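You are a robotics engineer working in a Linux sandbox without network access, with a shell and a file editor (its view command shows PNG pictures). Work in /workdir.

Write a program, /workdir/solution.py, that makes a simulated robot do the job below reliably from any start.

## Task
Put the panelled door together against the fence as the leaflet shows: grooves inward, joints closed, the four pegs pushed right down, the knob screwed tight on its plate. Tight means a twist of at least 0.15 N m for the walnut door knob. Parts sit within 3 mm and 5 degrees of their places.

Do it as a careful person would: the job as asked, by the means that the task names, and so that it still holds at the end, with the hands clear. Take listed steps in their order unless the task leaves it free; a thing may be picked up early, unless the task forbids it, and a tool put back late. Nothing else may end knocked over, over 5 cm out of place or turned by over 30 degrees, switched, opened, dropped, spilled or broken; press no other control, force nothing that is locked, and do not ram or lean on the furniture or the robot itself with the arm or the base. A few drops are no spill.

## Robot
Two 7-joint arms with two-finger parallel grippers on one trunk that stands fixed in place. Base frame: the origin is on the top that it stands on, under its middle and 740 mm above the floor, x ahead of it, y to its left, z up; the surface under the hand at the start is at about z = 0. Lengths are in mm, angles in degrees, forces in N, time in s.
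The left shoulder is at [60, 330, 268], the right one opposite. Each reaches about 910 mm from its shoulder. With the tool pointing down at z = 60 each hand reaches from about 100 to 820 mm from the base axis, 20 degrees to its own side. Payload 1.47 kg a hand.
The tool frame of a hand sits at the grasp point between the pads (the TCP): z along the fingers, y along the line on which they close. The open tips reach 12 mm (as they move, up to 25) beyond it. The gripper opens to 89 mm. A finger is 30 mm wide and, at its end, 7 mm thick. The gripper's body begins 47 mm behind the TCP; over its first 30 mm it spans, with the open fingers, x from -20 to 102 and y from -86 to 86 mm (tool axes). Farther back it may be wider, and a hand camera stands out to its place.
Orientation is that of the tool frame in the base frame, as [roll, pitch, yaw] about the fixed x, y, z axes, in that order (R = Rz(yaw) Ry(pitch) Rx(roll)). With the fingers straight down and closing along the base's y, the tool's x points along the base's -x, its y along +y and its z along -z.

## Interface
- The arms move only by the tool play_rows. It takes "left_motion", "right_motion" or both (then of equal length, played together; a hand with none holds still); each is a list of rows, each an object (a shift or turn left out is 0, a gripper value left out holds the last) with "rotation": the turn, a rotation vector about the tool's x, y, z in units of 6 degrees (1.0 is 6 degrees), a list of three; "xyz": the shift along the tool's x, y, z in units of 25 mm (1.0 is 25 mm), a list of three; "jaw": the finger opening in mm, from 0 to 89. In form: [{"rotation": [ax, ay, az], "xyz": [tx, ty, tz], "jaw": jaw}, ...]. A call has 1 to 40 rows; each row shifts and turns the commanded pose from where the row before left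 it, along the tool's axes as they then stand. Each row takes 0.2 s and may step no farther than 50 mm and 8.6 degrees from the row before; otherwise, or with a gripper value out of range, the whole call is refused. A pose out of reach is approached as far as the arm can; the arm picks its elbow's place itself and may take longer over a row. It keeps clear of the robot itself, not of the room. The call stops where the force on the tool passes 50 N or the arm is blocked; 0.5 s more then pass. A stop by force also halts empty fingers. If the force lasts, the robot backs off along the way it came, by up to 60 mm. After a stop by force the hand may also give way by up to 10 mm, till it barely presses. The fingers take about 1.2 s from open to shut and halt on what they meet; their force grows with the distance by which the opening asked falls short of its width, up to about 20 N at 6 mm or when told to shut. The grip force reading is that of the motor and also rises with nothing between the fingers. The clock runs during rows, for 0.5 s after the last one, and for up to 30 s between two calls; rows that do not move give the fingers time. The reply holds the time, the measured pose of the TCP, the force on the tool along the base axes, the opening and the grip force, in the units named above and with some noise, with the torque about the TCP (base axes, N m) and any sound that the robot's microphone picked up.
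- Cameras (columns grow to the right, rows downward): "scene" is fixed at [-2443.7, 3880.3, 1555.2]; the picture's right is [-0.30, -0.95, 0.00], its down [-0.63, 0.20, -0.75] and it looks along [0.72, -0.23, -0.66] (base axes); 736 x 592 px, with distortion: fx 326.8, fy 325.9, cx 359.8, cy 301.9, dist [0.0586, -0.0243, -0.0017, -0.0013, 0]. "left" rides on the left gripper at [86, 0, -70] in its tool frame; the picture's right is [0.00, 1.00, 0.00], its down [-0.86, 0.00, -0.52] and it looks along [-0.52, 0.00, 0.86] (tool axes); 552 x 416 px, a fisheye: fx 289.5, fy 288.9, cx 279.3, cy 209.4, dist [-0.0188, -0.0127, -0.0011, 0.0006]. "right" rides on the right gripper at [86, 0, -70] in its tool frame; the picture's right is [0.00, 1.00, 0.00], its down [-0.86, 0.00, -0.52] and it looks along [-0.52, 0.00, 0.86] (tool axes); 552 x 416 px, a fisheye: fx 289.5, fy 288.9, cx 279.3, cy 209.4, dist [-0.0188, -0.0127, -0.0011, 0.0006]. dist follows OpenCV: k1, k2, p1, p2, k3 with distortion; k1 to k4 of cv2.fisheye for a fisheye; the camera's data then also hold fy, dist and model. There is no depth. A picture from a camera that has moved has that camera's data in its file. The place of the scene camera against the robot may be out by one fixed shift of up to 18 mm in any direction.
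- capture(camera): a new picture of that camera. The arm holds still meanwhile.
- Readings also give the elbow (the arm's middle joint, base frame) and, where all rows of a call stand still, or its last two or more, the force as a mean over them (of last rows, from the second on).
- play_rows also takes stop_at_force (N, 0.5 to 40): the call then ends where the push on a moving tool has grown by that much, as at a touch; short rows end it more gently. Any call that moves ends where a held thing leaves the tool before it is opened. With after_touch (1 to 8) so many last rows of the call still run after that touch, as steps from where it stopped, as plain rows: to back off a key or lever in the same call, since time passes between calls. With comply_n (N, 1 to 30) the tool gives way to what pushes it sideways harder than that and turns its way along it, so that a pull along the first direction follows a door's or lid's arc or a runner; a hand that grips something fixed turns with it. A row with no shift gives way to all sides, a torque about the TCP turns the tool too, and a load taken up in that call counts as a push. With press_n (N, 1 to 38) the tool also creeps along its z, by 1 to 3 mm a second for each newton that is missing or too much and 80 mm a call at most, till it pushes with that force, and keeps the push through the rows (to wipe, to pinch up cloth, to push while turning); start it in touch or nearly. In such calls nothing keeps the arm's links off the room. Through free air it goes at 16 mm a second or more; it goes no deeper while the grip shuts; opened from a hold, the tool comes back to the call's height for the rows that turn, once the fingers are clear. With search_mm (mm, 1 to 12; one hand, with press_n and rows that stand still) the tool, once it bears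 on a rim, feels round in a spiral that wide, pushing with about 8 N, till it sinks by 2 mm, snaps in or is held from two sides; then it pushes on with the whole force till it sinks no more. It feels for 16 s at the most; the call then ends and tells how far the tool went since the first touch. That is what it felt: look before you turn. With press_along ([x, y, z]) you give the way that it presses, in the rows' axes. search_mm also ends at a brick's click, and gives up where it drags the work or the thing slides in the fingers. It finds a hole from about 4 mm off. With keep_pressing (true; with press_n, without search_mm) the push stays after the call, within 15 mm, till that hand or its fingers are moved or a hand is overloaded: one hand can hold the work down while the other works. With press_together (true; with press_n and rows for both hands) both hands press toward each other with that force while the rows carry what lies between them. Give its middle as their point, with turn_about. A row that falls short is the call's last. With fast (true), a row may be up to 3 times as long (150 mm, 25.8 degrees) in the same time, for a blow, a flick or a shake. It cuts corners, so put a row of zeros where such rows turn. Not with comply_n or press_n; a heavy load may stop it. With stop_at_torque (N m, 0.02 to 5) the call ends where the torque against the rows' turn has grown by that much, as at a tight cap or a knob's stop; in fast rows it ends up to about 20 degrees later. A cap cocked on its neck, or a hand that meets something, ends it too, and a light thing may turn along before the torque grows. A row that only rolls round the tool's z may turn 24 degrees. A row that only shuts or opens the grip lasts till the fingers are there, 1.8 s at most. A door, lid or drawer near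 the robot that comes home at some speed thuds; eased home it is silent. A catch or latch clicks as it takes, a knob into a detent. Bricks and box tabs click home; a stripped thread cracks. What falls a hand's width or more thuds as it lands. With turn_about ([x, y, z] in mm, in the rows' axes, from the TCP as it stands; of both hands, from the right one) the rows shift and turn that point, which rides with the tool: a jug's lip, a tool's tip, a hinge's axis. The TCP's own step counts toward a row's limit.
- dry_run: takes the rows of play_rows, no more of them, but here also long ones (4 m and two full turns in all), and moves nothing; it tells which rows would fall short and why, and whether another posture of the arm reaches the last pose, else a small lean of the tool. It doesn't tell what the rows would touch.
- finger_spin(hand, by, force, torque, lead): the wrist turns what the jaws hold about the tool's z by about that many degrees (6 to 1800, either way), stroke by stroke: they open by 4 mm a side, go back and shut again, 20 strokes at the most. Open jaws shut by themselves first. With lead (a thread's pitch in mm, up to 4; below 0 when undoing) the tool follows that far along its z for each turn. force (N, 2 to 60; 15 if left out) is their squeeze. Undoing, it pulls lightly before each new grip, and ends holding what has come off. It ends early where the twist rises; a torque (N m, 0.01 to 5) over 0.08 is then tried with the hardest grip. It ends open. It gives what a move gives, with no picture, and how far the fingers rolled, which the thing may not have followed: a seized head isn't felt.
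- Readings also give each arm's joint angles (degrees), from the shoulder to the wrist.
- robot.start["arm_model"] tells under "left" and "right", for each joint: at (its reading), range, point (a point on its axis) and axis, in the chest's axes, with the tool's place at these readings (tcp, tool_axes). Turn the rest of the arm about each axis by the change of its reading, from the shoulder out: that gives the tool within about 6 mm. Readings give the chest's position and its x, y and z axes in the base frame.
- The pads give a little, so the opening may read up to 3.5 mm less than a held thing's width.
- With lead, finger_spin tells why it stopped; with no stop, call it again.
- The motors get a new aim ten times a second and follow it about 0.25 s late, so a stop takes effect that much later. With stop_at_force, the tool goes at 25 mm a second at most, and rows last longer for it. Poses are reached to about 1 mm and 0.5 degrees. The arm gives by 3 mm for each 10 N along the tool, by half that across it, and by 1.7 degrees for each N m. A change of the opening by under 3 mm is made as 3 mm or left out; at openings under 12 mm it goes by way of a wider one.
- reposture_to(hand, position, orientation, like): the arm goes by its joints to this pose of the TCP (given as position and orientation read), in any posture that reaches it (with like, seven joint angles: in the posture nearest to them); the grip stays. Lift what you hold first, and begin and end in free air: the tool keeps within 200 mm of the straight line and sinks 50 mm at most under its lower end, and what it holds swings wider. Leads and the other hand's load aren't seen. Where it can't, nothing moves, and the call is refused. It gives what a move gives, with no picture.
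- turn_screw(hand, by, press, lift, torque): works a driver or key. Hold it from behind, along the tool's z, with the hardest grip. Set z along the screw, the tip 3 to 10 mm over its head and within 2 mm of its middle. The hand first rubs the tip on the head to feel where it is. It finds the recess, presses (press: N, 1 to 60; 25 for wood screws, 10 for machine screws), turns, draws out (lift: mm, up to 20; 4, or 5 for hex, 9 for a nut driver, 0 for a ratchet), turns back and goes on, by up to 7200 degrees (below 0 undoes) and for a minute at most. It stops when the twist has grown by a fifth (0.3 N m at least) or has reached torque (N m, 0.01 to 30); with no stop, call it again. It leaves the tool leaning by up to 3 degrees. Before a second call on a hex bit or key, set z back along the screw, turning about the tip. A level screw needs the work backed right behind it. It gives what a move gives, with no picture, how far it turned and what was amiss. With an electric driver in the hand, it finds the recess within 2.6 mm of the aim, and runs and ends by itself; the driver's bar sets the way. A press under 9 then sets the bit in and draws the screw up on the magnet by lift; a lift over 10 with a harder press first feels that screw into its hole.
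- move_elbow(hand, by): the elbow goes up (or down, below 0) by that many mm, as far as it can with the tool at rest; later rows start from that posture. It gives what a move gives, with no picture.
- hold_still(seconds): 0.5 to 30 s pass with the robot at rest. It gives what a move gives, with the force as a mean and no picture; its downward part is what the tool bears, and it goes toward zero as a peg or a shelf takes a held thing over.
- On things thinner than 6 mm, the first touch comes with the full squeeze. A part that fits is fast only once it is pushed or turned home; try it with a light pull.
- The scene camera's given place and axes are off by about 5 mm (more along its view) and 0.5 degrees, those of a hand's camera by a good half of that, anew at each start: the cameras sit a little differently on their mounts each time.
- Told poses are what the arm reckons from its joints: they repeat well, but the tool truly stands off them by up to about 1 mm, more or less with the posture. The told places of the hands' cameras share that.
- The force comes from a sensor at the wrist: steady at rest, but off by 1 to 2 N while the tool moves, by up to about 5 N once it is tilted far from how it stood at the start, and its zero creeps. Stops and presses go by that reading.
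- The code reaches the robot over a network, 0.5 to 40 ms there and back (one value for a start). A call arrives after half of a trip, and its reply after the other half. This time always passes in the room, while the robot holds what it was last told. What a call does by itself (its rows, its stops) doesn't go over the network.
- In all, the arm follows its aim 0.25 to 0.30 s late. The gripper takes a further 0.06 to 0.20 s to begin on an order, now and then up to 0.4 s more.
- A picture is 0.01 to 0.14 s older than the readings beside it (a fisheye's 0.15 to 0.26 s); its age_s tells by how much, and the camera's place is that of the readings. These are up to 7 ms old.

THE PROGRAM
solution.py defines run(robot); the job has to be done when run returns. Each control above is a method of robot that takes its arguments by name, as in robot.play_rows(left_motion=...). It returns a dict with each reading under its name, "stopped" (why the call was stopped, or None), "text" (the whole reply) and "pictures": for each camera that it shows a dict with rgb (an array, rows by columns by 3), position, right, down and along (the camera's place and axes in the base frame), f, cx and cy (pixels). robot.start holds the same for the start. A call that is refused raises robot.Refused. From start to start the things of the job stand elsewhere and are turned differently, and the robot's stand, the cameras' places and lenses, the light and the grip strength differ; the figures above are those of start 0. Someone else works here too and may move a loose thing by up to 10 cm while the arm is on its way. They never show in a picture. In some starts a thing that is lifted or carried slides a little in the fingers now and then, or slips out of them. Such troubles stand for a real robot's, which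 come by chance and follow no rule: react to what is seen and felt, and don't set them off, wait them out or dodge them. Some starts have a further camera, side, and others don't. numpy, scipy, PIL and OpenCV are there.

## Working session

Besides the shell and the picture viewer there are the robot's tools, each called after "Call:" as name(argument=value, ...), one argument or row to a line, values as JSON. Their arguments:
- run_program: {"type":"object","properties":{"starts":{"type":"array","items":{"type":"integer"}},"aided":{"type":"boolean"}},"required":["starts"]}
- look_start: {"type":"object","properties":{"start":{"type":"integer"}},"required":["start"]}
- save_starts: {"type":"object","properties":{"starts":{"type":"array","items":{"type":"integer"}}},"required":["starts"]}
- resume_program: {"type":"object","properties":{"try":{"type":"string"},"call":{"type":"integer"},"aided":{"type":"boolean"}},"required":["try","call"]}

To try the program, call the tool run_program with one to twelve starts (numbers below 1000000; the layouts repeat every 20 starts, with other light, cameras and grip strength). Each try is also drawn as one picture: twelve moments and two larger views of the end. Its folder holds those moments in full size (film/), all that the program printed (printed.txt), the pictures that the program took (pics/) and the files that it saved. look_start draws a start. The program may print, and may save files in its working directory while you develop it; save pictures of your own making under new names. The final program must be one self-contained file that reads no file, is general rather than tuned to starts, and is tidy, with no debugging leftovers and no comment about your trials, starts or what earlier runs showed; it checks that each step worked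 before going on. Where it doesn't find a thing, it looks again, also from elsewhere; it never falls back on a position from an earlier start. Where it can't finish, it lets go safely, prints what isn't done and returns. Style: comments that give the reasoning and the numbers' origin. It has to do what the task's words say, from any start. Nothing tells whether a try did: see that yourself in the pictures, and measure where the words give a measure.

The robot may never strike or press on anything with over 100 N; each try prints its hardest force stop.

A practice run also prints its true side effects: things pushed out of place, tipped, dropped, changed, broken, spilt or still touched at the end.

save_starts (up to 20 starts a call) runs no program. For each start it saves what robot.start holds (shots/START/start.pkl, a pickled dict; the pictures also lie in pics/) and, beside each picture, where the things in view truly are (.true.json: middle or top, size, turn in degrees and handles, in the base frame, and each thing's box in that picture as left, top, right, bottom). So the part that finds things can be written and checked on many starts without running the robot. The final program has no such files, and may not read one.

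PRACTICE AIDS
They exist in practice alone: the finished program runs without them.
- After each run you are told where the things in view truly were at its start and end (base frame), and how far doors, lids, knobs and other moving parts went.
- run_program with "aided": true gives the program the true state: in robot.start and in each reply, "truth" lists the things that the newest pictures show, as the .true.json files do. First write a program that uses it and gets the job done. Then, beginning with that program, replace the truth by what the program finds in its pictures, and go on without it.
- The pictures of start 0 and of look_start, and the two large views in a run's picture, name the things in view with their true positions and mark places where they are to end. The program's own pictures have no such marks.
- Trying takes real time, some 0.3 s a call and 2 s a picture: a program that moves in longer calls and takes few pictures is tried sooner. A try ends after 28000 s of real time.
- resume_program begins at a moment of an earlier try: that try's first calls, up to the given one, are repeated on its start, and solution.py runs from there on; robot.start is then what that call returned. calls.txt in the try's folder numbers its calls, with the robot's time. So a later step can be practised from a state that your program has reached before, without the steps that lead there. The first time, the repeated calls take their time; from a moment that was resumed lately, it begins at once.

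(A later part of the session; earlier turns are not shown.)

View /workdir/runs/025_start39/film.png

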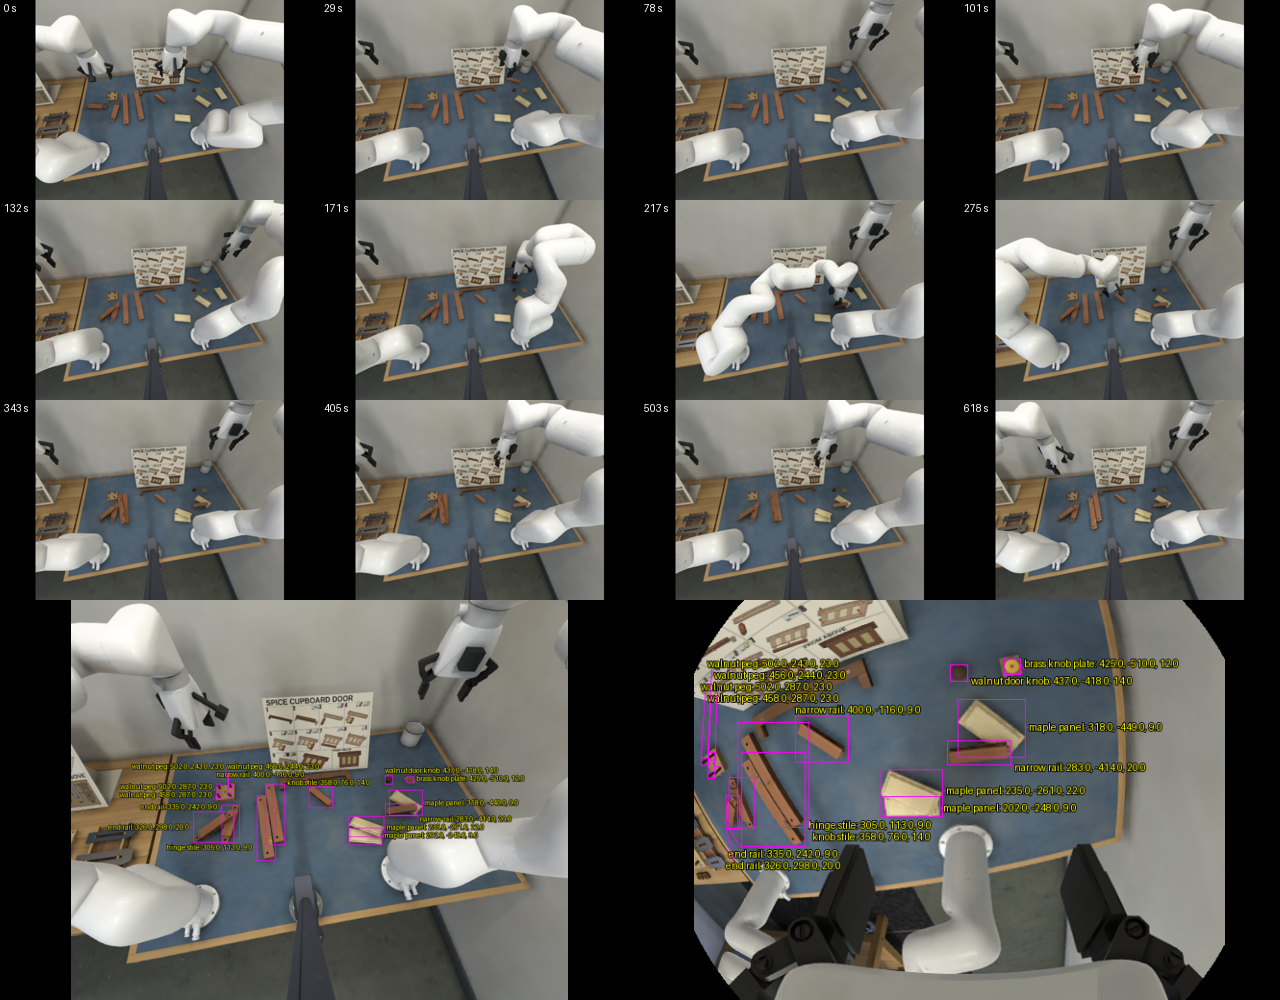

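```bash
cd /workdir; ls; wc -l src/*; cat src/a_shapes.py src/b_view.py
```

```text
dev
pics
plot_layouts.py
runs
shots
solution.py
src
start0
v
  293 src/a_shapes.py
  195 src/b_view.py
  161 src/c_table.py
  125 src/d_arm.py
  333 src/e_bench.py
  316 src/f_handling.py
  410 src/g_door.py
 1833 total
"""Puts the panelled door together against the fence, in the leaflet's order.

The hand cameras survey the table and are calibrated on its fixed things. Each
part is laid down just short of its place, measured again, and slid home on
the table, which keeps tongues and grooves level with each other. The right arm
does the joinery; the left one hands over what lies beyond the right one's reach.

Units are mm, degrees and N. A thing's pose is [x, y, yaw] in the base frame.
"""
import functools
import itertools
import math
from collections import Counter, namedtuple

import cv2
import numpy as np
from scipy.spatial.transform import Rotation


class Retry(Exception):
    """The table is not as expected: look it over again and repeat the step."""


class Slip(Retry):
    """The held thing has left the fingers."""


class GiveUp(Exception):
    """The job cannot be finished."""


def wrap(angle, period=360.0):
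    return (angle + period / 2) % period - period / 2


def turn_z(yaw):
    c, s = math.cos(math.radians(yaw)), math.sin(math.radians(yaw))
    return np.array([[c, -s, 0.0], [s, c, 0.0], [0.0, 0.0, 1.0]])


def compose(frame, local):
    """The pose that `local` has when it is given in the axes of `frame`."""
    x, y, _ = turn_z(frame[2]) @ [local[0], local[1], 0.0]
    return np.array([frame[0] + x, frame[1] + y, frame[2] + local[2]])


def relative(frame, pose):
    """The inverse of compose: `pose` in the axes of `frame`."""
    x, y, _ = turn_z(-frame[2]) @ [pose[0] - frame[0], pose[1] - frame[1], 0.0]
    return np.array([x, y, wrap(pose[2] - frame[2])])


def unit(vectors):
    return vectors / np.maximum(np.linalg.norm(vectors, axis=-1, keepdims=True), 1e-9)


def apart(a, b):
    return math.hypot(a[0] - b[0], a[1] - b[1])


def lattice(*axes):
    return np.stack(np.meshgrid(*axes, indexing="ij"), -1).reshape(-1, len(axes)).astype(float)


def spaced(low, high, step):
    return np.linspace(low, high, int(math.ceil((high - low) / step)) + 1)


# --------------------------------------------------------------------------
# The things, as boxes and upright cylinders. Sizes were measured by fitting
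# these shapes to close pictures. x runs along a part, +y toward its groove.
# --------------------------------------------------------------------------

# Median colours of lit top faces; side faces are about half as bright.
COLOURS = {"table": (75, 88, 97), "cherry": (140, 95, 67), "fence": (109, 77, 54),
           "maple": (198, 176, 131), "beech": (160, 127, 83), "brass": (140, 110, 48),
           "walnut": (72, 53, 41), "hole": (35, 25, 22), "steel": (125, 125, 125),
           "paper": (185, 180, 165)}
STUFF = {name: i for i, name in enumerate(COLOURS)}
PALETTE = np.array(list(COLOURS.values()), float)
BOARD_WOODS = [STUFF[name] for name in ("cherry", "fence", "maple")]

# `edged` says that the rim of the solid's top face is sharp enough to measure.
Solid = namedtuple("Solid", "stuff round low high edged")


def box(stuff, length, width, z0, z1, x=0.0, y=0.0, edged=True):
    return Solid(STUFF[stuff], False, np.array([x - length / 2, y - width / 2, z0]),
                 np.array([x + length / 2, y + width / 2, z1]), edged)


def disc(stuff, diameter, z0, z1, x=0.0, y=0.0, edged=True):
    return box(stuff, diameter, diameter, z0, z1, x, y, edged)._replace(round=True)


def mark(stuff, diameter, z, x=0.0, y=0.0):
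    return disc(stuff, diameter, z - 0.01, z + 0.01, x, y)


THICK = 18.0
PEG_HOLES = [(-113.0, 4.0), (113.0, 4.0)]
STUD, STUD_TOP = (0.0, -3.0), 28.7
PEG_SEATS = [(x, y) for x in (-22.0, 22.0) for y in (-22.0, 22.0)]
STILE = [box("cherry", 262, 36, 0, THICK)] + [mark("hole", 8.2, THICK, *at) for at in PEG_HOLES]
SHAPES = {
    # The fence's origin is the middle of its inner face; +x points into it.
    "fence": [box("fence", 27, 304, 0, 14, x=13.5)]
    + [box("fence", 30, 18, 0, 14, x=-15, y=y) for y in (-143, 143)]
    + [mark("steel", 7.5, 14, 13.5, y) for y in (-120, 0, 120)],
    "peg block": [box("beech", 72, 72, 0, 16), mark("steel", 7.5, 16)],
    "plate stand": [box("beech", 36, 36, 0, 4), disc("beech", 5, 4, 12, edged=False)],
    # The leaflet is a tent, 193 deep and 265 high, given as a stair that encloses it.
    "leaflet": [box("paper", 193 * (1 - z / 265), 420, z, z + 16.6, edged=False)
                for z in np.arange(0, 265, 16.6)],
    "hinge stile": STILE,
    "knob stile": STILE + [disc("brass", 5, THICK, STUD_TOP, *STUD)],
    "end rail": [box("cherry", 108, 36, 0, THICK), box("cherry", 159, 24, 6, 12)]
    + [mark("hole", 9, 12, x) for x in (-68, 68)],
    "narrow rail": [box("cherry", 108, 26, 0, THICK), box("cherry", 117, 14, 6, 11.5, edged=False)],
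    "panel": [box("maple", 117, 55, 6.5, 11.5), box("maple", 98, 38, 0, THICK, edged=False)],
    "plate": [disc("brass", 26, 0, 4.5), mark("hole", 6.6, 4.5)],
    "knob": [disc("walnut", 28, 17, 21), disc("walnut", 26.5, 21, 24.3), mark("walnut", 19.5, 0),
             disc("walnut", 24, 12, 17, edged=False), disc("walnut", 15, 0, 27, edged=False)],
    # The room that the door and the fingers need while it is put together, in the fence's axes.
    "site": [box("table", 250, 335, 0, THICK, x=-125, y=-12.5, edged=False)],
    "peg": [disc("walnut", 8, 2.3, 37), mark("walnut", 8, 2.3), disc("walnut", 3, 0, 38, edged=False)],
    # What a fall can make of a peg or the knob. Those that lie have their foot toward -x.
    "peg (lying)": [box("walnut", 38, 8, 0, 8, edged=False)],
    "peg (crosswise)": [box("walnut", 8, 38, 0, 8, edged=False)],
    "knob (lying)": [box("walnut", length, width, 0, 28, x=x, edged=False)
                     for length, width, x in ((7, 27, 7), (14, 22, 7), (29, 12, 0), (7, 18, -10))],
    "knob (upturned)": [disc("walnut", 28, 0, 27, edged=False)],
    # A peg's hole on its own, with some of the stile round it.
    "hole": [disc("cherry", 20, 0, 0.02, edged=False), mark("hole", 8.2, 0.03)],
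}


SIDE, END, MARK = range(3)  # what a point of a rim lies on


def rim_points(solids):
    """Points along the measurable rims, 1 to 2 mm apart, their tangents and what they lie on."""
    points, tangents, roles = [], [], []
    for solid in (solid for solid in solids if solid.edged):
        middle, half = (solid.low + solid.high) / 2, (solid.high - solid.low) / 2
        middle[2] = solid.high[2]
        if solid.round:
            for a in np.linspace(0, 2 * math.pi, max(int(4.5 * half[0]), 24 * solids[0].round), endpoint=False):
                points.append(middle + half[0] * np.array([math.cos(a), math.sin(a), 0]))
                tangents.append([-math.sin(a), math.cos(a), 0])
                roles.append(SIDE if solids[0].round else MARK)
            continue
        for along, side in itertools.product((0, 1), (-1, 1)):
            for s in spaced(2.5 - half[along], half[along] - 2.5, 2.2):
                point = middle.copy()
                point[along] += s
                point[1 - along] += side * half[1 - along]
                points.append(point)
                tangents.append(np.eye(3)[along])
                roles.append(END if along else SIDE)
    return np.reshape(points, (-1, 3)), np.reshape(tangents, (-1, 3)), np.array(roles)


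RIMS = {kind: rim_points(solids) for kind, solids in SHAPES.items()}
UNDERSIDES = {kind: np.vstack([lattice(spaced(s.low[0], s.high[0], 5), spaced(s.low[1], s.high[1], 5), s.low[2:])
                               for s in solids]) for kind, solids in SHAPES.items()}


class Thing:
    def __init__(self, kind, pose, z=0.0):
        self.kind, self.pose, self.z = kind, np.array(pose, float), z
        self.part, self.solids, self.underside = kind.split(" (")[0], SHAPES[kind], UNDERSIDES[kind]
        self.groove_known, self.round = kind != "end rail", self.solids[0].round
        self.is_board = self.solids[0].stuff in BOARD_WOODS
        self.radius = float(np.hypot(*np.abs(self.underside[:, :2]).max(0)))

    @property
    def origin(self):
        return np.array([self.pose[0], self.pose[1], self.z])

    def to_base(self, points):
        return np.asarray(points, float) @ turn_z(self.pose[2]).T + self.origin

    @property
    def top(self):
        return self.z + max(solid.high[2] for solid in self.solids)

    def at(self, pose, z=0.0):
        return Thing(self.kind, pose, z)

    def become(self, kind, turn=0.0):
        self.__init__(kind, self.pose + [0, 0, turn], self.z)

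    def heights(self, points, margin=0.0):
        """The height of the thing, grown sideways by `margin`, over points of the table."""
        local = (points[..., :2] - self.pose[:2]) @ turn_z(self.pose[2])[:2, :2]
        heights = np.zeros(points.shape[:-1])
        for solid in self.solids:
            half = (solid.high - solid.low)[:2] / 2
            off = np.abs(local - solid.low[:2] - half)
            outside = (np.linalg.norm(off, axis=-1) - half[0] if solid.round
                       else np.linalg.norm(np.maximum(off - half, 0), axis=-1))
            heights = np.maximum(heights, (outside <= margin) * (self.z + solid.high[2]))
        return heights


def cast(things, eye, rays):
    """What each ray meets first: (multiple of the ray, stuff, whether a top face)."""
    depth = eye[2] / np.maximum(-rays[:, 2], 1e-9)
    stuff, top = np.zeros(len(rays), int), np.ones(len(rays), bool)
    for thing in things:
        axes = turn_z(thing.pose[2])
        start, way = (eye - thing.origin) @ axes, rays @ axes + 1e-9
        for solid in thing.solids:
            a, b = (solid.low - start) / way, (solid.high - start) / way
            enter, leave = np.minimum(a, b), np.maximum(a, b)
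            if solid.round:
                centre = ((solid.low + solid.high) / 2 - start)[:2]
                radius, flat = (solid.high[0] - solid.low[0]) / 2, (way[:, :2] ** 2).sum(1)
                middle = way[:, :2] @ centre / flat
                square = middle ** 2 - (centre @ centre - radius ** 2) / flat
                half = np.where(square > 0, np.sqrt(np.abs(square)), -1.0)
                enter[:, :2], leave[:, :2] = (middle - half)[:, None], (middle + half)[:, None]
            t = enter.max(1)
            hit = (t > 0) & (t < leave.min(1)) & (t < depth)
            depth[hit], stuff[hit], top[hit] = t[hit], solid.stuff, enter[hit].argmax(1) == 2
    return depth, stuff, top


# --------------------------------------------------------------------------
# The hand. Its pose is [x, y, z, yaw, tilt about x, tilt about y]: at yaw 0 it
# points down, closes along y and has its camera on the robot's side. The tilts'
# axes turn with the yaw.
# --------------------------------------------------------------------------

OPEN = 89.0
CAMERA_MOUNT = np.array([86.0, 0.0, -70.0])


def hand_pose(flat, z, tilt=(0.0, 0.0)):
    return np.array([flat[0], flat[1], z, flat[2], tilt[0], tilt[1]], float)


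def hand_axes(pose):
    if not (pose[4] or pose[5]):
        return turn_z(pose[3]) * [-1.0, 1.0, -1.0]
    return turn_z(pose[3]) @ Rotation.from_rotvec([pose[4], pose[5], 0.0], degrees=True).as_matrix() * [-1.0, 1.0, -1.0]


def tip_depth(opening):
    """How far the fingertips reach past the TCP. They swing on 55 mm links;
    touching the table gave 12.3 mm when open and 25.2 mm at an opening of 19."""
    return 25.2 - 55 + math.sqrt(55 ** 2 - (opening / 2 - 9.5) ** 2)


@functools.lru_cache(maxsize=64)
def hand_points(opening):
    """The hand's underside in the tool's axes, from the gripper's given sizes."""
    tip, inner = tip_depth(opening), opening / 2
    half = np.vstack([
        lattice(spaced(-15, 15, 4), [inner, inner + 3.5, inner + 7], [tip]),  # fingertip
        lattice(spaced(-15, 15, 4), [inner + 9.5], [tip - 8]),  # the finger thickens upward,
        lattice(spaced(-15, 15, 4), [inner + 12], [tip - 15]),  # by a third of a mm for each mm
        lattice(spaced(-15, 15, 6), spaced(inner, inner + 42, 6), [tip - 33]),  # its links
        lattice(spaced(-40, 108, 10), spaced(0, 45, 10), [-47])])  # body and camera
    return np.vstack([half, half * [1, -1, 1]])


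# The wrist, which comes close to the table when the hand leans far: a ball of 130 mm beside the tool's axis.
WRIST = lattice(spaced(-130, 60, 15), spaced(-65, 65, 15), [-310, -250, -190])


def tips_at(flat, z, opening, tilt=(0.0, 0.0)):
    """The pose that has the middle of the fingertips over a point, and their lowest corner at height z."""
    pose = hand_pose(flat, z, tilt)
    corners = lattice([-15, 15], [-opening / 2 - 7, opening / 2 + 7], [tip_depth(opening)]) @ hand_axes(pose).T
    pose[:3] -= [*corners.mean(0)[:2], corners[:, 2].min()]
    return pose


def raised(pose, by):
    return pose + [0, 0, by, 0, 0, 0]


def between(poses, step=8.0):
    """Poses along straight legs, so that no point of the hand moves over `step` mm."""
    path = [poses[0]]
    for a, b in zip(poses, poses[1:]):
        length = np.linalg.norm((b - a)[:3]) + 2 * np.linalg.norm((b - a)[3:])
        path += list(np.linspace(a, b, math.ceil(length / step) + 1)[1:])
    return path


# --------------------------------------------------------------------------
# Seeing
# --------------------------------------------------------------------------

def tint(rgb):
    """Colours in terms where distance tells materials apart: two ratios, and
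    brightness at a low weight, because light and shade change it."""
    red, green, blue = np.moveaxis(np.log(np.asarray(rgb, np.float32) + 4), -1, 0)
    return np.stack([red - green, green - blue, 0.25 * green], -1)


def resemblance(stuff, rgb):
    """From 0 to 1, how much colours look like that stuff."""
    if stuff == STUFF["walnut"]:
        # Lit or not, it is dark and dull: its red is 30 to 80, and 15 to 35 over its blue; cherry's is 50 over.
        red, warmth = rgb[..., 0], rgb[..., 0] - rgb[..., 2]
        return np.clip(np.minimum((105 - red) / 20, (46 - warmth) / 10), 0, 1) * (warmth > 0)
    off = tint(rgb) - tint(PALETTE[stuff])
    if stuff == STUFF["table"]:
        # Its stains are up to 0.1 warmer than its median, white things 0.25 and more.
        return np.clip((0.21 - off[..., 0] - off[..., 1]) / 0.1, 0, 1) * (np.abs(off[..., 2] + 0.08) < 0.2)
    return np.exp(-(np.linalg.norm(off, axis=-1) / 0.22) ** 4)


class View:
    """One fisheye picture. `error` is its camera's mounting error (three shifts
    and three turns in the camera's axes), shared by all views of that camera."""

    def __init__(self, picture, error, tool, opening):
        self.picture, self.error, self.f = picture, error, picture["f"]
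        self.told_eye = np.array(picture["position"], float)
        self.rise = np.zeros(1)  # the arm truly stands up to 1 mm off, anew in each posture
        self.told_axes = Rotation.from_matrix([picture[k] for k in ("right", "down", "along")]).as_matrix()
        rgb, hidden = picture["rgb"].astype(np.float32), self.hidden(tool, opening)
        # The table is the bluest large thing in view, and serves as the grey card.
        some = cv2.blur(rgb, (5, 5))[~hidden][::7]
        some = some[some[:, 1] > 0.5 * np.median(some[:, 1])]
        blueness = np.log((some[:, 2] + 4) / (some[:, 0] + 4))
        table = np.median(some[blueness > np.percentile(blueness, 92) - 0.15], axis=0)
        self.rgb = rgb * (PALETTE[STUFF["table"]] / table).astype(np.float32)
        self.smooth = cv2.GaussianBlur(self.rgb, (0, 0), 0.7)
        self.rgb[hidden] = self.smooth[hidden] = np.nan

    @property
    def eye(self):
        return self.told_eye + self.error[:3] @ self.told_axes + [0, 0, self.rise[0]]

    @property
    def axes(self):
        return Rotation.from_rotvec(self.error[3:], degrees=True).as_matrix() @ self.told_axes

    def project(self, points):
        x, y, z = np.moveaxis((points - self.eye) @ self.axes.T, -1, 0)
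        r = np.hypot(x, y)
        angle = np.minimum(np.arctan2(r, z), 1.5)
        scale = angle * np.polyval([*self.picture["dist"][::-1], 1.0], angle ** 2) / np.maximum(r, 1e-9)
        return np.stack([self.picture["cx"] + self.f * x * scale,
                         self.picture["cy"] + self.picture["fy"] * y * scale], -1)

    def hidden(self, tool, opening):
        """Pixels that show the gripper or lie outside the image circle."""
        rows, columns = np.indices(self.picture["rgb"].shape[:2])
        radius = np.hypot(columns - self.picture["cx"], rows - self.picture["cy"])
        mask = ((radius > 0.94 * self.f) | (rows > self.picture["cy"] + 0.5 * self.f)).astype(np.uint8)
        slack = 1.0 if self.error.any() else 4.5  # for the mounting error while it is unknown
        tip, inner = tip_depth(opening), opening / 2 - slack
        finger = ((-15 - slack, 15 + slack), (inner, inner + 11 + 2 * slack), (tip - 40, tip + slack))
        links = ((-18, 16 + slack), (inner - 3, inner + 42), (-55, tip - 33 + slack))
        for (xs, ys, zs), side in itertools.product((finger, links), (-1, 1)):
            corners = (lattice(xs, ys, zs) * [1, side, 1]) @ hand_axes(tool).T + tool[:3]
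            cv2.fillConvexPoly(mask, cv2.convexHull(self.project(corners).round().astype(np.int32)), 1)
        return mask > 0

    def sample(self, image, points):
        """An image's values at points of the base frame; NaN where it has none."""
        if not points.size:
            return np.zeros(points.shape[:-1] + image.shape[2:])
        pixels = self.project(points).astype(np.float32)
        found = cv2.remap(image, pixels if pixels.ndim == 3 else pixels[None], None,
                          cv2.INTER_LINEAR, borderValue=(np.nan,) * 3)
        return found.reshape(points.shape[:-1] + image.shape[2:])

    def colours(self, points):
        return self.sample(self.rgb, points)

    def likeness(self, stuff, points):
        """From 0 to 1, how much the points look like that stuff; NaN where unseen."""
        return self.sample(resemblance(stuff, self.smooth), points)


# `points` are in the thing's axes. Each was seen in a plane through the eye, whose
# normal (camera axes) is scaled to give distances in pixels. `roles` tells what they lie
# on; `sought` is the same for all points that should show.
Match = namedtuple("Match", "view thing points normals roles sought")


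def match_rims(view, thing, things, reach):
    """Looks for the thing's rims within `reach` pixels of where its pose puts them."""
    local, tangents, roles = RIMS[thing.kind]
    inside = np.isfinite(view.colours(thing.to_base(local))[:, 0])
    local, roles, tangents = local[inside], roles[inside], tangents[inside] @ turn_z(thing.pose[2]).T
    rays = thing.to_base(local) - view.eye
    pixel = np.linalg.norm(rays, axis=1, keepdims=True) / view.f
    across = unit(np.cross(rays, tangents)) * pixel

    # Predict the colours on both sides of each point, and keep the clean steps.
    near = [t for t in things if apart(t.pose, thing.pose) < t.radius + thing.radius + 30]
    shades, stuffs = [], []
    for offset in (-3, -0.3, 0.3, 3):
        _, stuff, top = cast(near, view.eye, rays + offset * across)
        stuffs.append(stuff)
        lit = top | (stuff == STUFF["walnut"])  # the knob is rounded, and has no step in its shading
        shades.append(PALETTE[stuff] * np.where(lit, 1.0, 0.5)[:, None])
    # Shadows on the blue table change red least, so red is used where it differs enough.
    # Walnut and steel need red less blue, and brass on cherry needs green less blue.
    mixes = np.array([[1.0, 0.0, 0.0], [1.0, 0.0, -1.0], [0.0, 1.0, -1.0]])
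    contrast = np.abs((shades[2] - shades[1]) @ mixes.T)
    mix = mixes[np.where(contrast[:, 0] > 28, 0, 1 + contrast[:, 1:].argmax(1))]
    before, low, high, after = (np.array(shades) * mix).sum(-1)
    step = high - low
    clean = (np.abs(step) > np.maximum(25, 2 * np.maximum(np.abs(before - low), np.abs(after - high))))
    clean &= cast(near, view.eye, rays)[0] > 1 - 0.4 / (pixel[:, 0] * view.f)
    # Where one wood lies against another, the shadow in the joint is stronger than the step.
    clean &= (stuffs[1] == stuffs[2]) | ~np.isin(stuffs[1:3], BOARD_WOODS).all(0)
    local, roles, tangents, rays, pixel, across = (
        values[clean] for values in (local, roles, tangents, rays, pixel, across))
    if not len(local):
        return Match(view, thing, local, local, roles, roles)

    # The steepest rise along each profile, to a fraction of a pixel by a parabola.
    offsets = np.arange(-reach - 2, reach + 2.1, 0.5)
    line = view.eye + rays[:, None] + across[:, None] * offsets[:, None]
    profile = sum(view.colours(line + (k * tangents * pixel)[:, None]) for k in (-1, 0, 1)) / 3
    signal = (profile * (mix * np.sign(step)[:, None])[clean, None]).sum(-1)
    whole, count = np.isfinite(signal).all(1), len(offsets) - 8
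    rise = np.nan_to_num(sum(signal[:, 4 + k:4 + k + count] - signal[:, 4 - k:4 - k + count] for k in (1, 2, 3)) / 3)
    peak = rise.argmax(1)
    at = np.clip(peak, 1, count - 2)
    left, middle, right = (rise[np.arange(len(at)), at + k] for k in (-1, 0, 1))
    shift = offsets[at + 4] + 0.25 * (left - right) / np.minimum(left - 2 * middle + right, -1e-6)
    found = whole & (peak == at) & (middle > 7)
    normals = unit(np.cross(rays + across * shift[:, None], tangents)) @ view.axes.T / pixel
    return Match(view, thing, local[found], normals[found], roles[found], roles[whole])


def misfits(match):
    """The distance in pixels of each matched point from where it was seen."""
    view = match.view
    return (((match.thing.to_base(match.points) - view.eye) @ view.axes.T) * match.normals).sum(1)


def refine(views, free, things, reaches, cameras=()):
    """Fits the poses of the `free` things, and the errors of the given `cameras`, to
    the rims in the views. Returns for each thing how well they then agree."""
    unknowns = [thing.pose for thing in free] + list(cameras) + [view.rise for view in views]
    first = dict(zip(map(id, unknowns), np.cumsum([0] + [len(u) for u in unknowns])))
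    # Weak pulls keep what the pictures leave open: poses stay, and camera errors are
    # about 3 mm and 0.3 degrees. A point's misfit counts as one pixel. Only long things
    # should tell a view's height, so that is pulled harder than its spread suggests.
    spreads = [spread for thing in free for spread in (4.0, 4.0, min(4.0, 120 / thing.radius))]
    spreads += [3.0, 3.0, 3.0, 0.3, 0.3, 0.3] * len(cameras) + [0.15] * len(views)
    pull, expected = np.array(spreads) ** -2, np.concatenate(unknowns)
    expected[3 * len(free):] = 0
    for reach in reaches:
        matches = [match_rims(view, thing, things, reach) for view in views for thing in free]
        for tolerance in (reach / 2, reach / 3, reach / 3):
            normal, gradient = np.diag(pull), pull * (np.concatenate(unknowns) - expected)
            for match in matches:
                view, pose = match.view, match.thing.pose
                points, normals = match.thing.to_base(match.points), match.normals @ view.axes
                turning = np.radians(np.cross(points - match.thing.origin, normals)[:, 2:])
                slopes = [normals[:, :2], turning, -normals[:, 2:]]
                columns = [first[id(pose)] + np.arange(3), [first[id(view.rise)]]]
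                if id(view.error) in first:
                    slopes += [-match.normals, np.radians(np.cross((points - view.eye) @ view.axes.T, match.normals))]
                    columns.append(first[id(view.error)] + np.arange(6))
                slopes, columns, off = np.hstack(slopes), np.concatenate(columns), misfits(match)
                weighted = slopes.T / (1 + (off / tolerance) ** 2)
                normal[np.ix_(columns, columns)] += weighted @ slopes
                gradient[columns] += weighted @ off
            change = np.linalg.solve(normal, gradient)
            for unknown in unknowns:
                unknown -= change[first[id(unknown)]:][:len(unknown)]
    return [agreement([match for match in matches if match.thing is thing]) for thing in free]


def agreement(matches):
    """The share of a thing's rims that were seen within 2 mm (in far views, 1.5 pixels) of
    their place: of its sides or of its ends, whichever is less, if enough of them show."""
    agree = np.concatenate([match.roles[np.abs(misfits(match)) < max(1.5, 2 * match.view.f / np.linalg.norm(
        match.view.eye - match.thing.origin))] for match in matches])
    sought = np.concatenate([match.sought for match in matches])
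    return min(((agree == role).sum() / (sought == role).sum() for role in (SIDE, END) if (sought == role).sum() > 4),
               default=0.0)
```

```bash
cd /workdir; cat src/c_table.py src/d_arm.py
```

```text
# --------------------------------------------------------------------------
# The table as a map of 2 mm cells, as far as the arms reach
# --------------------------------------------------------------------------

CELL = 2.0
GRID = np.stack(np.meshgrid(np.arange(-120, 800, CELL), np.arange(-960, 860, CELL), indexing="ij"), -1)
TALL = 999.0  # the height given to what no camera saw past
ASKEW = 28.0  # the height given to a board that has fallen on another one: its top is at 20 to 45


def window(pose, radius):
    low = np.maximum((pose[:2] - radius - GRID[0, 0]) / CELL, 0).astype(int)
    high = np.maximum((pose[:2] + radius - GRID[0, 0]) / CELL + 2, 0).astype(int)
    return slice(low[0], high[0]), slice(low[1], high[1])


def cells_at(points):
    cells = np.clip((points[..., :2] - GRID[0, 0]) / CELL + 0.5, 0, np.array(GRID.shape[:2]) - 1).astype(int)
    return cells[..., 0], cells[..., 1]


def height_map(things, margin):
    heights = np.zeros(GRID.shape[:2], np.float32)
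    for thing in things:
        cells = window(thing.pose, thing.radius + margin)
        heights[cells] = np.maximum(heights[cells], thing.heights(GRID[cells], margin))
    return heights


def blob(radius):
    size = 2 * round(radius / CELL) + 1
    return cv2.getStructuringElement(cv2.MORPH_ELLIPSE, (size, size))


class Survey:
    """Finds things by their outlines in a set of views, laid over each other."""

    def __init__(self, views):
        self.views, self.bare = views, {}

    @staticmethod
    def plane(z):
        return np.dstack([GRID, np.full(GRID.shape[:2], z)]).astype(np.float32)

    def see_through(self, z):
        """Where some camera sees the bare table through the plane at height z."""
        if z not in self.bare:
            each = [view.likeness(STUFF["table"], self.plane(z)) for view in self.views]
            self.bare[z] = np.nan_to_num(each).max(0).astype(np.float32)
        return self.bare[z]

    def likeness(self, stuff, z, known=()):
        """How much the views show that stuff at height z. Where the `known` things would look
        like it anyway, a view does not count; where none counts, the answer is a doubtful 0.3."""
        plane, total, weights = self.plane(z), 0.003, 0.01
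        for view in self.views:
            likeness, explained = view.likeness(stuff, plane), np.zeros(GRID.shape[:2], np.uint8)
            if known:
                alike = cv2.dilate(np.uint8(likeness > 0.2), blob(2)) > 0
                _, met, top = cast(known, view.eye, plane[alike] - view.eye)
                explained[alike] = resemblance(stuff, PALETTE[met] * np.where(top, 0.7, 0.5)[:, None]) > 0.2
            counts = np.isfinite(likeness) & (cv2.dilate(explained, blob(2)) == 0)
            weight = counts * unit(view.eye - plane)[..., 2] ** 6  # steep views count most
            total, weights = total + weight * np.nan_to_num(likeness), weights + weight
        return (total / weights).astype(np.float32)

    def evidence(self, stuff, z):
        """From -1 (empty) to 1 (filled by that stuff) at height z."""
        return (1 - self.see_through(z)) * self.likeness(stuff, z) - self.see_through(z)

    @staticmethod
    def outline(kind, yaw):
        """A filter that gives 2 on evidence with just that shape and empty room round it."""
        thing = Thing(kind, [0.0, 0.0, yaw])
        steps = np.arange(-round(thing.radius / CELL) - 6, round(thing.radius / CELL) + 7) * CELL
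        inside = (thing.heights(lattice(steps, steps)) > 0).reshape(len(steps), -1).astype(np.uint8)
        ring = cv2.dilate(inside, blob(10)) - cv2.dilate(inside, blob(2))
        return (inside / inside.sum() - ring / ring.sum()).astype(np.float32)

    def find(self, kind, count, known, yaws=range(0, 180, 3), z=0.0):
        """Up to `count` things of that kind that stand at height z, away from the `known`
        ones. True ones score 1.3 to 1.9, one kind in the outline of another under 1."""
        found, body = [], SHAPES[kind][0]
        if count > 0:
            evidence = self.evidence(body.stuff, z + body.high[2])
            evidence[height_map(known, 3) > 0] = -0.3
            scores, best_yaws = self.scores(kind, evidence, [0] if body.round else yaws)
        while len(found) < count and scores.max() > 1.0:
            cell = np.unravel_index(scores.argmax(), scores.shape)
            found.append(Thing(kind, [*GRID[cell], best_yaws[cell]], z))
            scores[height_map(found[-1:], 10) > 0] = -2
        return found

    def strays(self, kinds, known, allowed):
        """Things that lie anyhow, on the table or on the `known` things, in the `allowed` cells: the
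        clearest first. Of several `kinds`, the one is taken that explains most of what shows."""
        flat = [thing for thing in known if thing.top < 30]
        ground = cv2.morphologyEx(np.minimum(height_map(flat, 0), THICK), cv2.MORPH_CLOSE, blob(4))
        sample = Thing(kinds[0], [0, 0, 0])
        likeness = self.likeness(sample.solids[0].stuff, ASKEW if sample.is_board else ground + sample.top / 2, known)
        scores, yaws = map(np.array, zip(*(self.scores(kind, likeness, [0] if SHAPES[kind][0].round else range(0, 360, 5))
                                           for kind in kinds)))
        sizes = [np.sum(self.outline(kind, 0) > 0) for kind in kinds]
        merits = scores * np.sqrt(sizes)[:, None, None] * (scores > 0.35) * allowed
        while merits.max() > 0:
            which, *cell = best = np.unravel_index(merits.argmax(), merits.shape)
            thing = Thing(kinds[which], [*GRID[tuple(cell)], yaws[best]], ASKEW)
            if not thing.is_board:
                thing.z = float(np.median(ground[cells_at(thing.to_base(thing.underside))]))
            merits[:, height_map([thing], 15) > 0] = 0
            yield thing

    def misses(self, thing):
        """Whether the bare table shows where the body of a board should be."""
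        body = thing.solids[0]
        points = lattice(*(spaced(body.low[k] + 3, body.high[k] - 3, 3) for k in (0, 1)), body.high[2:])
        return self.see_through(body.high[2])[cells_at(thing.to_base(points))].mean() > 0.12

    def find_leaflet(self, fence):
        """It stands behind the fence, and is known by the table that it hides."""
        scores, yaws = self.scores("leaflet", 1 - 2 * self.see_through(0), fence.pose[2] + np.arange(-12, 13))
        behind, aside = np.moveaxis((GRID - fence.pose[:2]) @ turn_z(fence.pose[2])[:2, :2], -1, 0)
        scores[(behind < 27 + 193 / 2 + 2) | (behind > 320) | (np.abs(aside) > 220)] = -2
        cell = np.unravel_index(scores.argmax(), scores.shape)
        return [Thing("leaflet", [*GRID[cell], yaws[cell]])] if scores[cell] > 0.6 else []

    def scores(self, kind, evidence, yaws):
        best, best_yaws = np.full(evidence.shape, -2.0, np.float32), np.zeros(evidence.shape)
        for yaw in yaws:
            score = cv2.filter2D(evidence, -1, self.outline(kind, yaw), borderType=cv2.BORDER_CONSTANT)
            best_yaws[score > best] = yaw
            best = np.maximum(best, score)
        return best, best_yaws

    def clutter(self, known):
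        """How high whatever else there is may stand: walls, the arms' bases, a mug."""
        heights = np.full(GRID.shape[:2], TALL, np.float32)
        for z in (160, 100, 50, 0):
            heights[self.see_through(z) > 0.5] = z
        heights[height_map(known, 14) > 0] = 0
        return cv2.morphologyEx(heights, cv2.MORPH_OPEN, blob(8))


class Room:
    """Tells where a hand or a thing has `margin` mm to spare on all sides."""

    def __init__(self, clutter, things, margin):
        self.heights = np.maximum(cv2.dilate(clutter, blob(margin + 4)), height_map(things, margin))

    def free(self, points):
        heights = self.heights[cells_at(points)]
        return not np.any((heights > 0) & (points[..., 2] < heights + 1))

    def takes(self, thing):
        return self.free(thing.to_base(thing.underside))

    def passes(self, points, poses):
        """Whether points, given in the tool's axes, are free at all these poses of the hand."""
        return all(self.free(points @ hand_axes(pose).T + pose[:3]) for pose in poses)


# --------------------------------------------------------------------------
# Moving
# --------------------------------------------------------------------------

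# From the arm model: the wrist lies 247 mm behind the TCP and 76 mm off the tool's
# axis, and the elbow's range puts it 148 to 640 mm from the shoulder. Past a roll of
# 138 degrees the controller swings the elbow far out, toward the walls.
UPPER_ARM, FOREARM, HAND_LENGTH, WRIST_OFFSET = 297.7, 351.2, 247.0, 76.0
WRIST_RANGE, ROLL_RANGE = (156.0, 632.0), 128.0
# The wall may be 265 mm beside a shoulder, and the elbow's housing takes 135 of them.
ELBOW_OUT = 95.0
OTHER_SHOULDER = 165.0  # nearer than this, the wrist comes up against the other arm


class Arm:
    def __init__(self, robot, side):
        self.robot, self.side, self.reading = robot, side, robot.start
        model = robot.start["arm_model"][side]
        self.shoulder = np.add(model["point"][1], robot.start["chest position"])
        self.handed = np.sign(model["axis"][0][2])  # the left arm's joints count the other way
        self.camera_error = np.zeros(6)
        self.jaw = OPEN
        self.pose = np.zeros(6)
        self.pose = self.goal = self.measured()
        roll = self.handed * self.read("joint angles")[6]
        self.pose[3] += 360 * round((self.roll(self.pose) - roll) / 360)

    def read(self, name):
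        return self.reading[f"{self.side}_{name}"]

    def measured(self):
        axes = Rotation.from_euler("xyz", self.read("orientation"), degrees=True).as_matrix()
        tilt = unit(np.array([axes[1, 2], -axes[0, 2]])) * math.degrees(math.atan2(math.hypot(*axes[:2, 2]), -axes[2, 2]))
        flat = Rotation.from_rotvec([*-tilt, 0.0], degrees=True).as_matrix() @ axes
        yaw = math.degrees(math.atan2(-flat[1, 0], -flat[0, 0]))
        return np.array([*self.read("position"), self.pose[3] + wrap(yaw - self.pose[3]), *tilt @ turn_z(yaw)[:2, :2]])

    def bearing(self, pose):
        return math.degrees(math.atan2(pose[1] - self.shoulder[1], pose[0] - self.shoulder[0]))

    def roll(self, pose):
        """The last joint's angle: 0 with the camera on the side away from the shoulder."""
        return self.bearing(pose) + 180 - pose[3]

    def unwound(self, pose):
        """The same pose with its yaw counted so that the last joint is within its range."""
        pose = np.array(pose, float)
        pose[3] += 360 * round(self.roll(pose) / 360)
        return pose

    def reaches(self, pose, slack=0.0):
        """Whether the arm gets there with its elbow straight up, and not out behind it."""
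        if apart(pose, self.shoulder * [1, -1, 1]) < OTHER_SHOULDER - 5 * slack:
            return False
        back = -hand_axes(pose)[:, 2]
        wrist = pose[:3] + HAND_LENGTH * back - self.shoulder
        outward = unit(wrist * [1, 1, 0])
        wrist -= WRIST_OFFSET * unit(outward - back * (outward @ back))
        span = np.linalg.norm(wrist)
        if not WRIST_RANGE[0] - slack < span < WRIST_RANGE[1] + slack or abs(self.roll(pose)) > ROLL_RANGE + slack:
            return False
        bend = math.acos((UPPER_ARM ** 2 + span ** 2 - FOREARM ** 2) / (2 * UPPER_ARM * span))
        ahead = UPPER_ARM * math.sin(math.atan2(wrist @ outward, wrist[2]) - bend)
        return min(ahead, 0) * outward[1] * np.sign(self.shoulder[1]) < ELBOW_OUT + slack

    def straighten(self):
        """The elbow drifts sideways as the arm swings round. At its highest it is back in line."""
        elbow = np.subtract(self.read("elbow"), self.shoulder)
        if abs(elbow @ turn_z(self.bearing(self.pose))[:, 1]) > 75:
            self.reading = self.robot.move_elbow(hand=self.side, by=60)

    def play(self, rows, **options):
        self.reading = self.robot.play_rows(**{f"{self.side}_motion": rows}, **options)
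        return self.reading["stopped"]

    def move(self, *goals, step=45.0, jaw=None, touch=None, rest=0):
        """Goes through the goals in straight lines. Returns why it stopped short, or None."""
        poses, self.goal = [self.pose], goals[-1]
        for goal in goals:
            change = goal - poses[-1]
            count = math.ceil(max(np.linalg.norm(change[:3]) / step,
                                  (abs(change[3]) + np.linalg.norm(change[4:])) / 8.4) - 1e-6)
            if count and len(poses) > 1:
                poses.append(poses[-1])  # a still row, lest the lagging arm cut the corner
            poses += list(np.linspace(poses[-1], goal, count + 1)[1:])
        poses += [poses[-1]] * max(rest, len(poses) == 1)
        self.jaw = self.jaw if jaw is None else jaw
        while len(poses) > 1:
            # One call takes 40 rows, and no more of a swing than the elbow stays in line for.
            batch, rows = poses[:41], []
            for a, b in zip(batch, batch[1:]):
                axes = hand_axes(a)
                turn = Rotation.from_matrix(axes.T @ hand_axes(b)).as_rotvec(degrees=True)
                rows.append({"xyz": ((b - a)[:3] @ axes / 25).tolist(), "rotation": (turn / 6).tolist()})
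                if abs(self.bearing(b) - self.bearing(batch[0])) > 35 and len(rows) < len(poses) - 5:
                    break
            if jaw is not None:
                rows[0]["jaw"] = float(jaw)
            stopped = self.play(rows, **({"stop_at_force": float(touch)} if touch else {}))
            poses = poses[len(rows):]
            self.pose = self.measured() if stopped else poses[0].copy()
            if stopped:
                return stopped
            if step > 30:
                self.straighten()
        if np.linalg.norm(self.read("force")) < 3:
            if np.linalg.norm((self.measured() - self.pose)[:3]) > 6:
                self.pose = self.measured()
                return "the arm falls short"
            # Rows add up from the commanded pose, which is never told. In free air the
            # reading shows it, give or take the 0.5 mm by which single moves miss.
            self.pose += (self.measured() - self.pose) * [0.6, 0.6, 0.6, 0.3, 0.3, 0.3]
        return None

    def set_jaw(self, opening):
        """Opens or shuts, waits for the fingers and returns the opening reached."""
        self.jaw = opening
        self.play([{"jaw": float(opening)}])
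        return self.read("opening")

    def look(self):
        picture = self.robot.capture(camera=self.side)["pictures"][self.side]
        return View(picture, self.camera_error, self.measured(), self.read("opening"))
```

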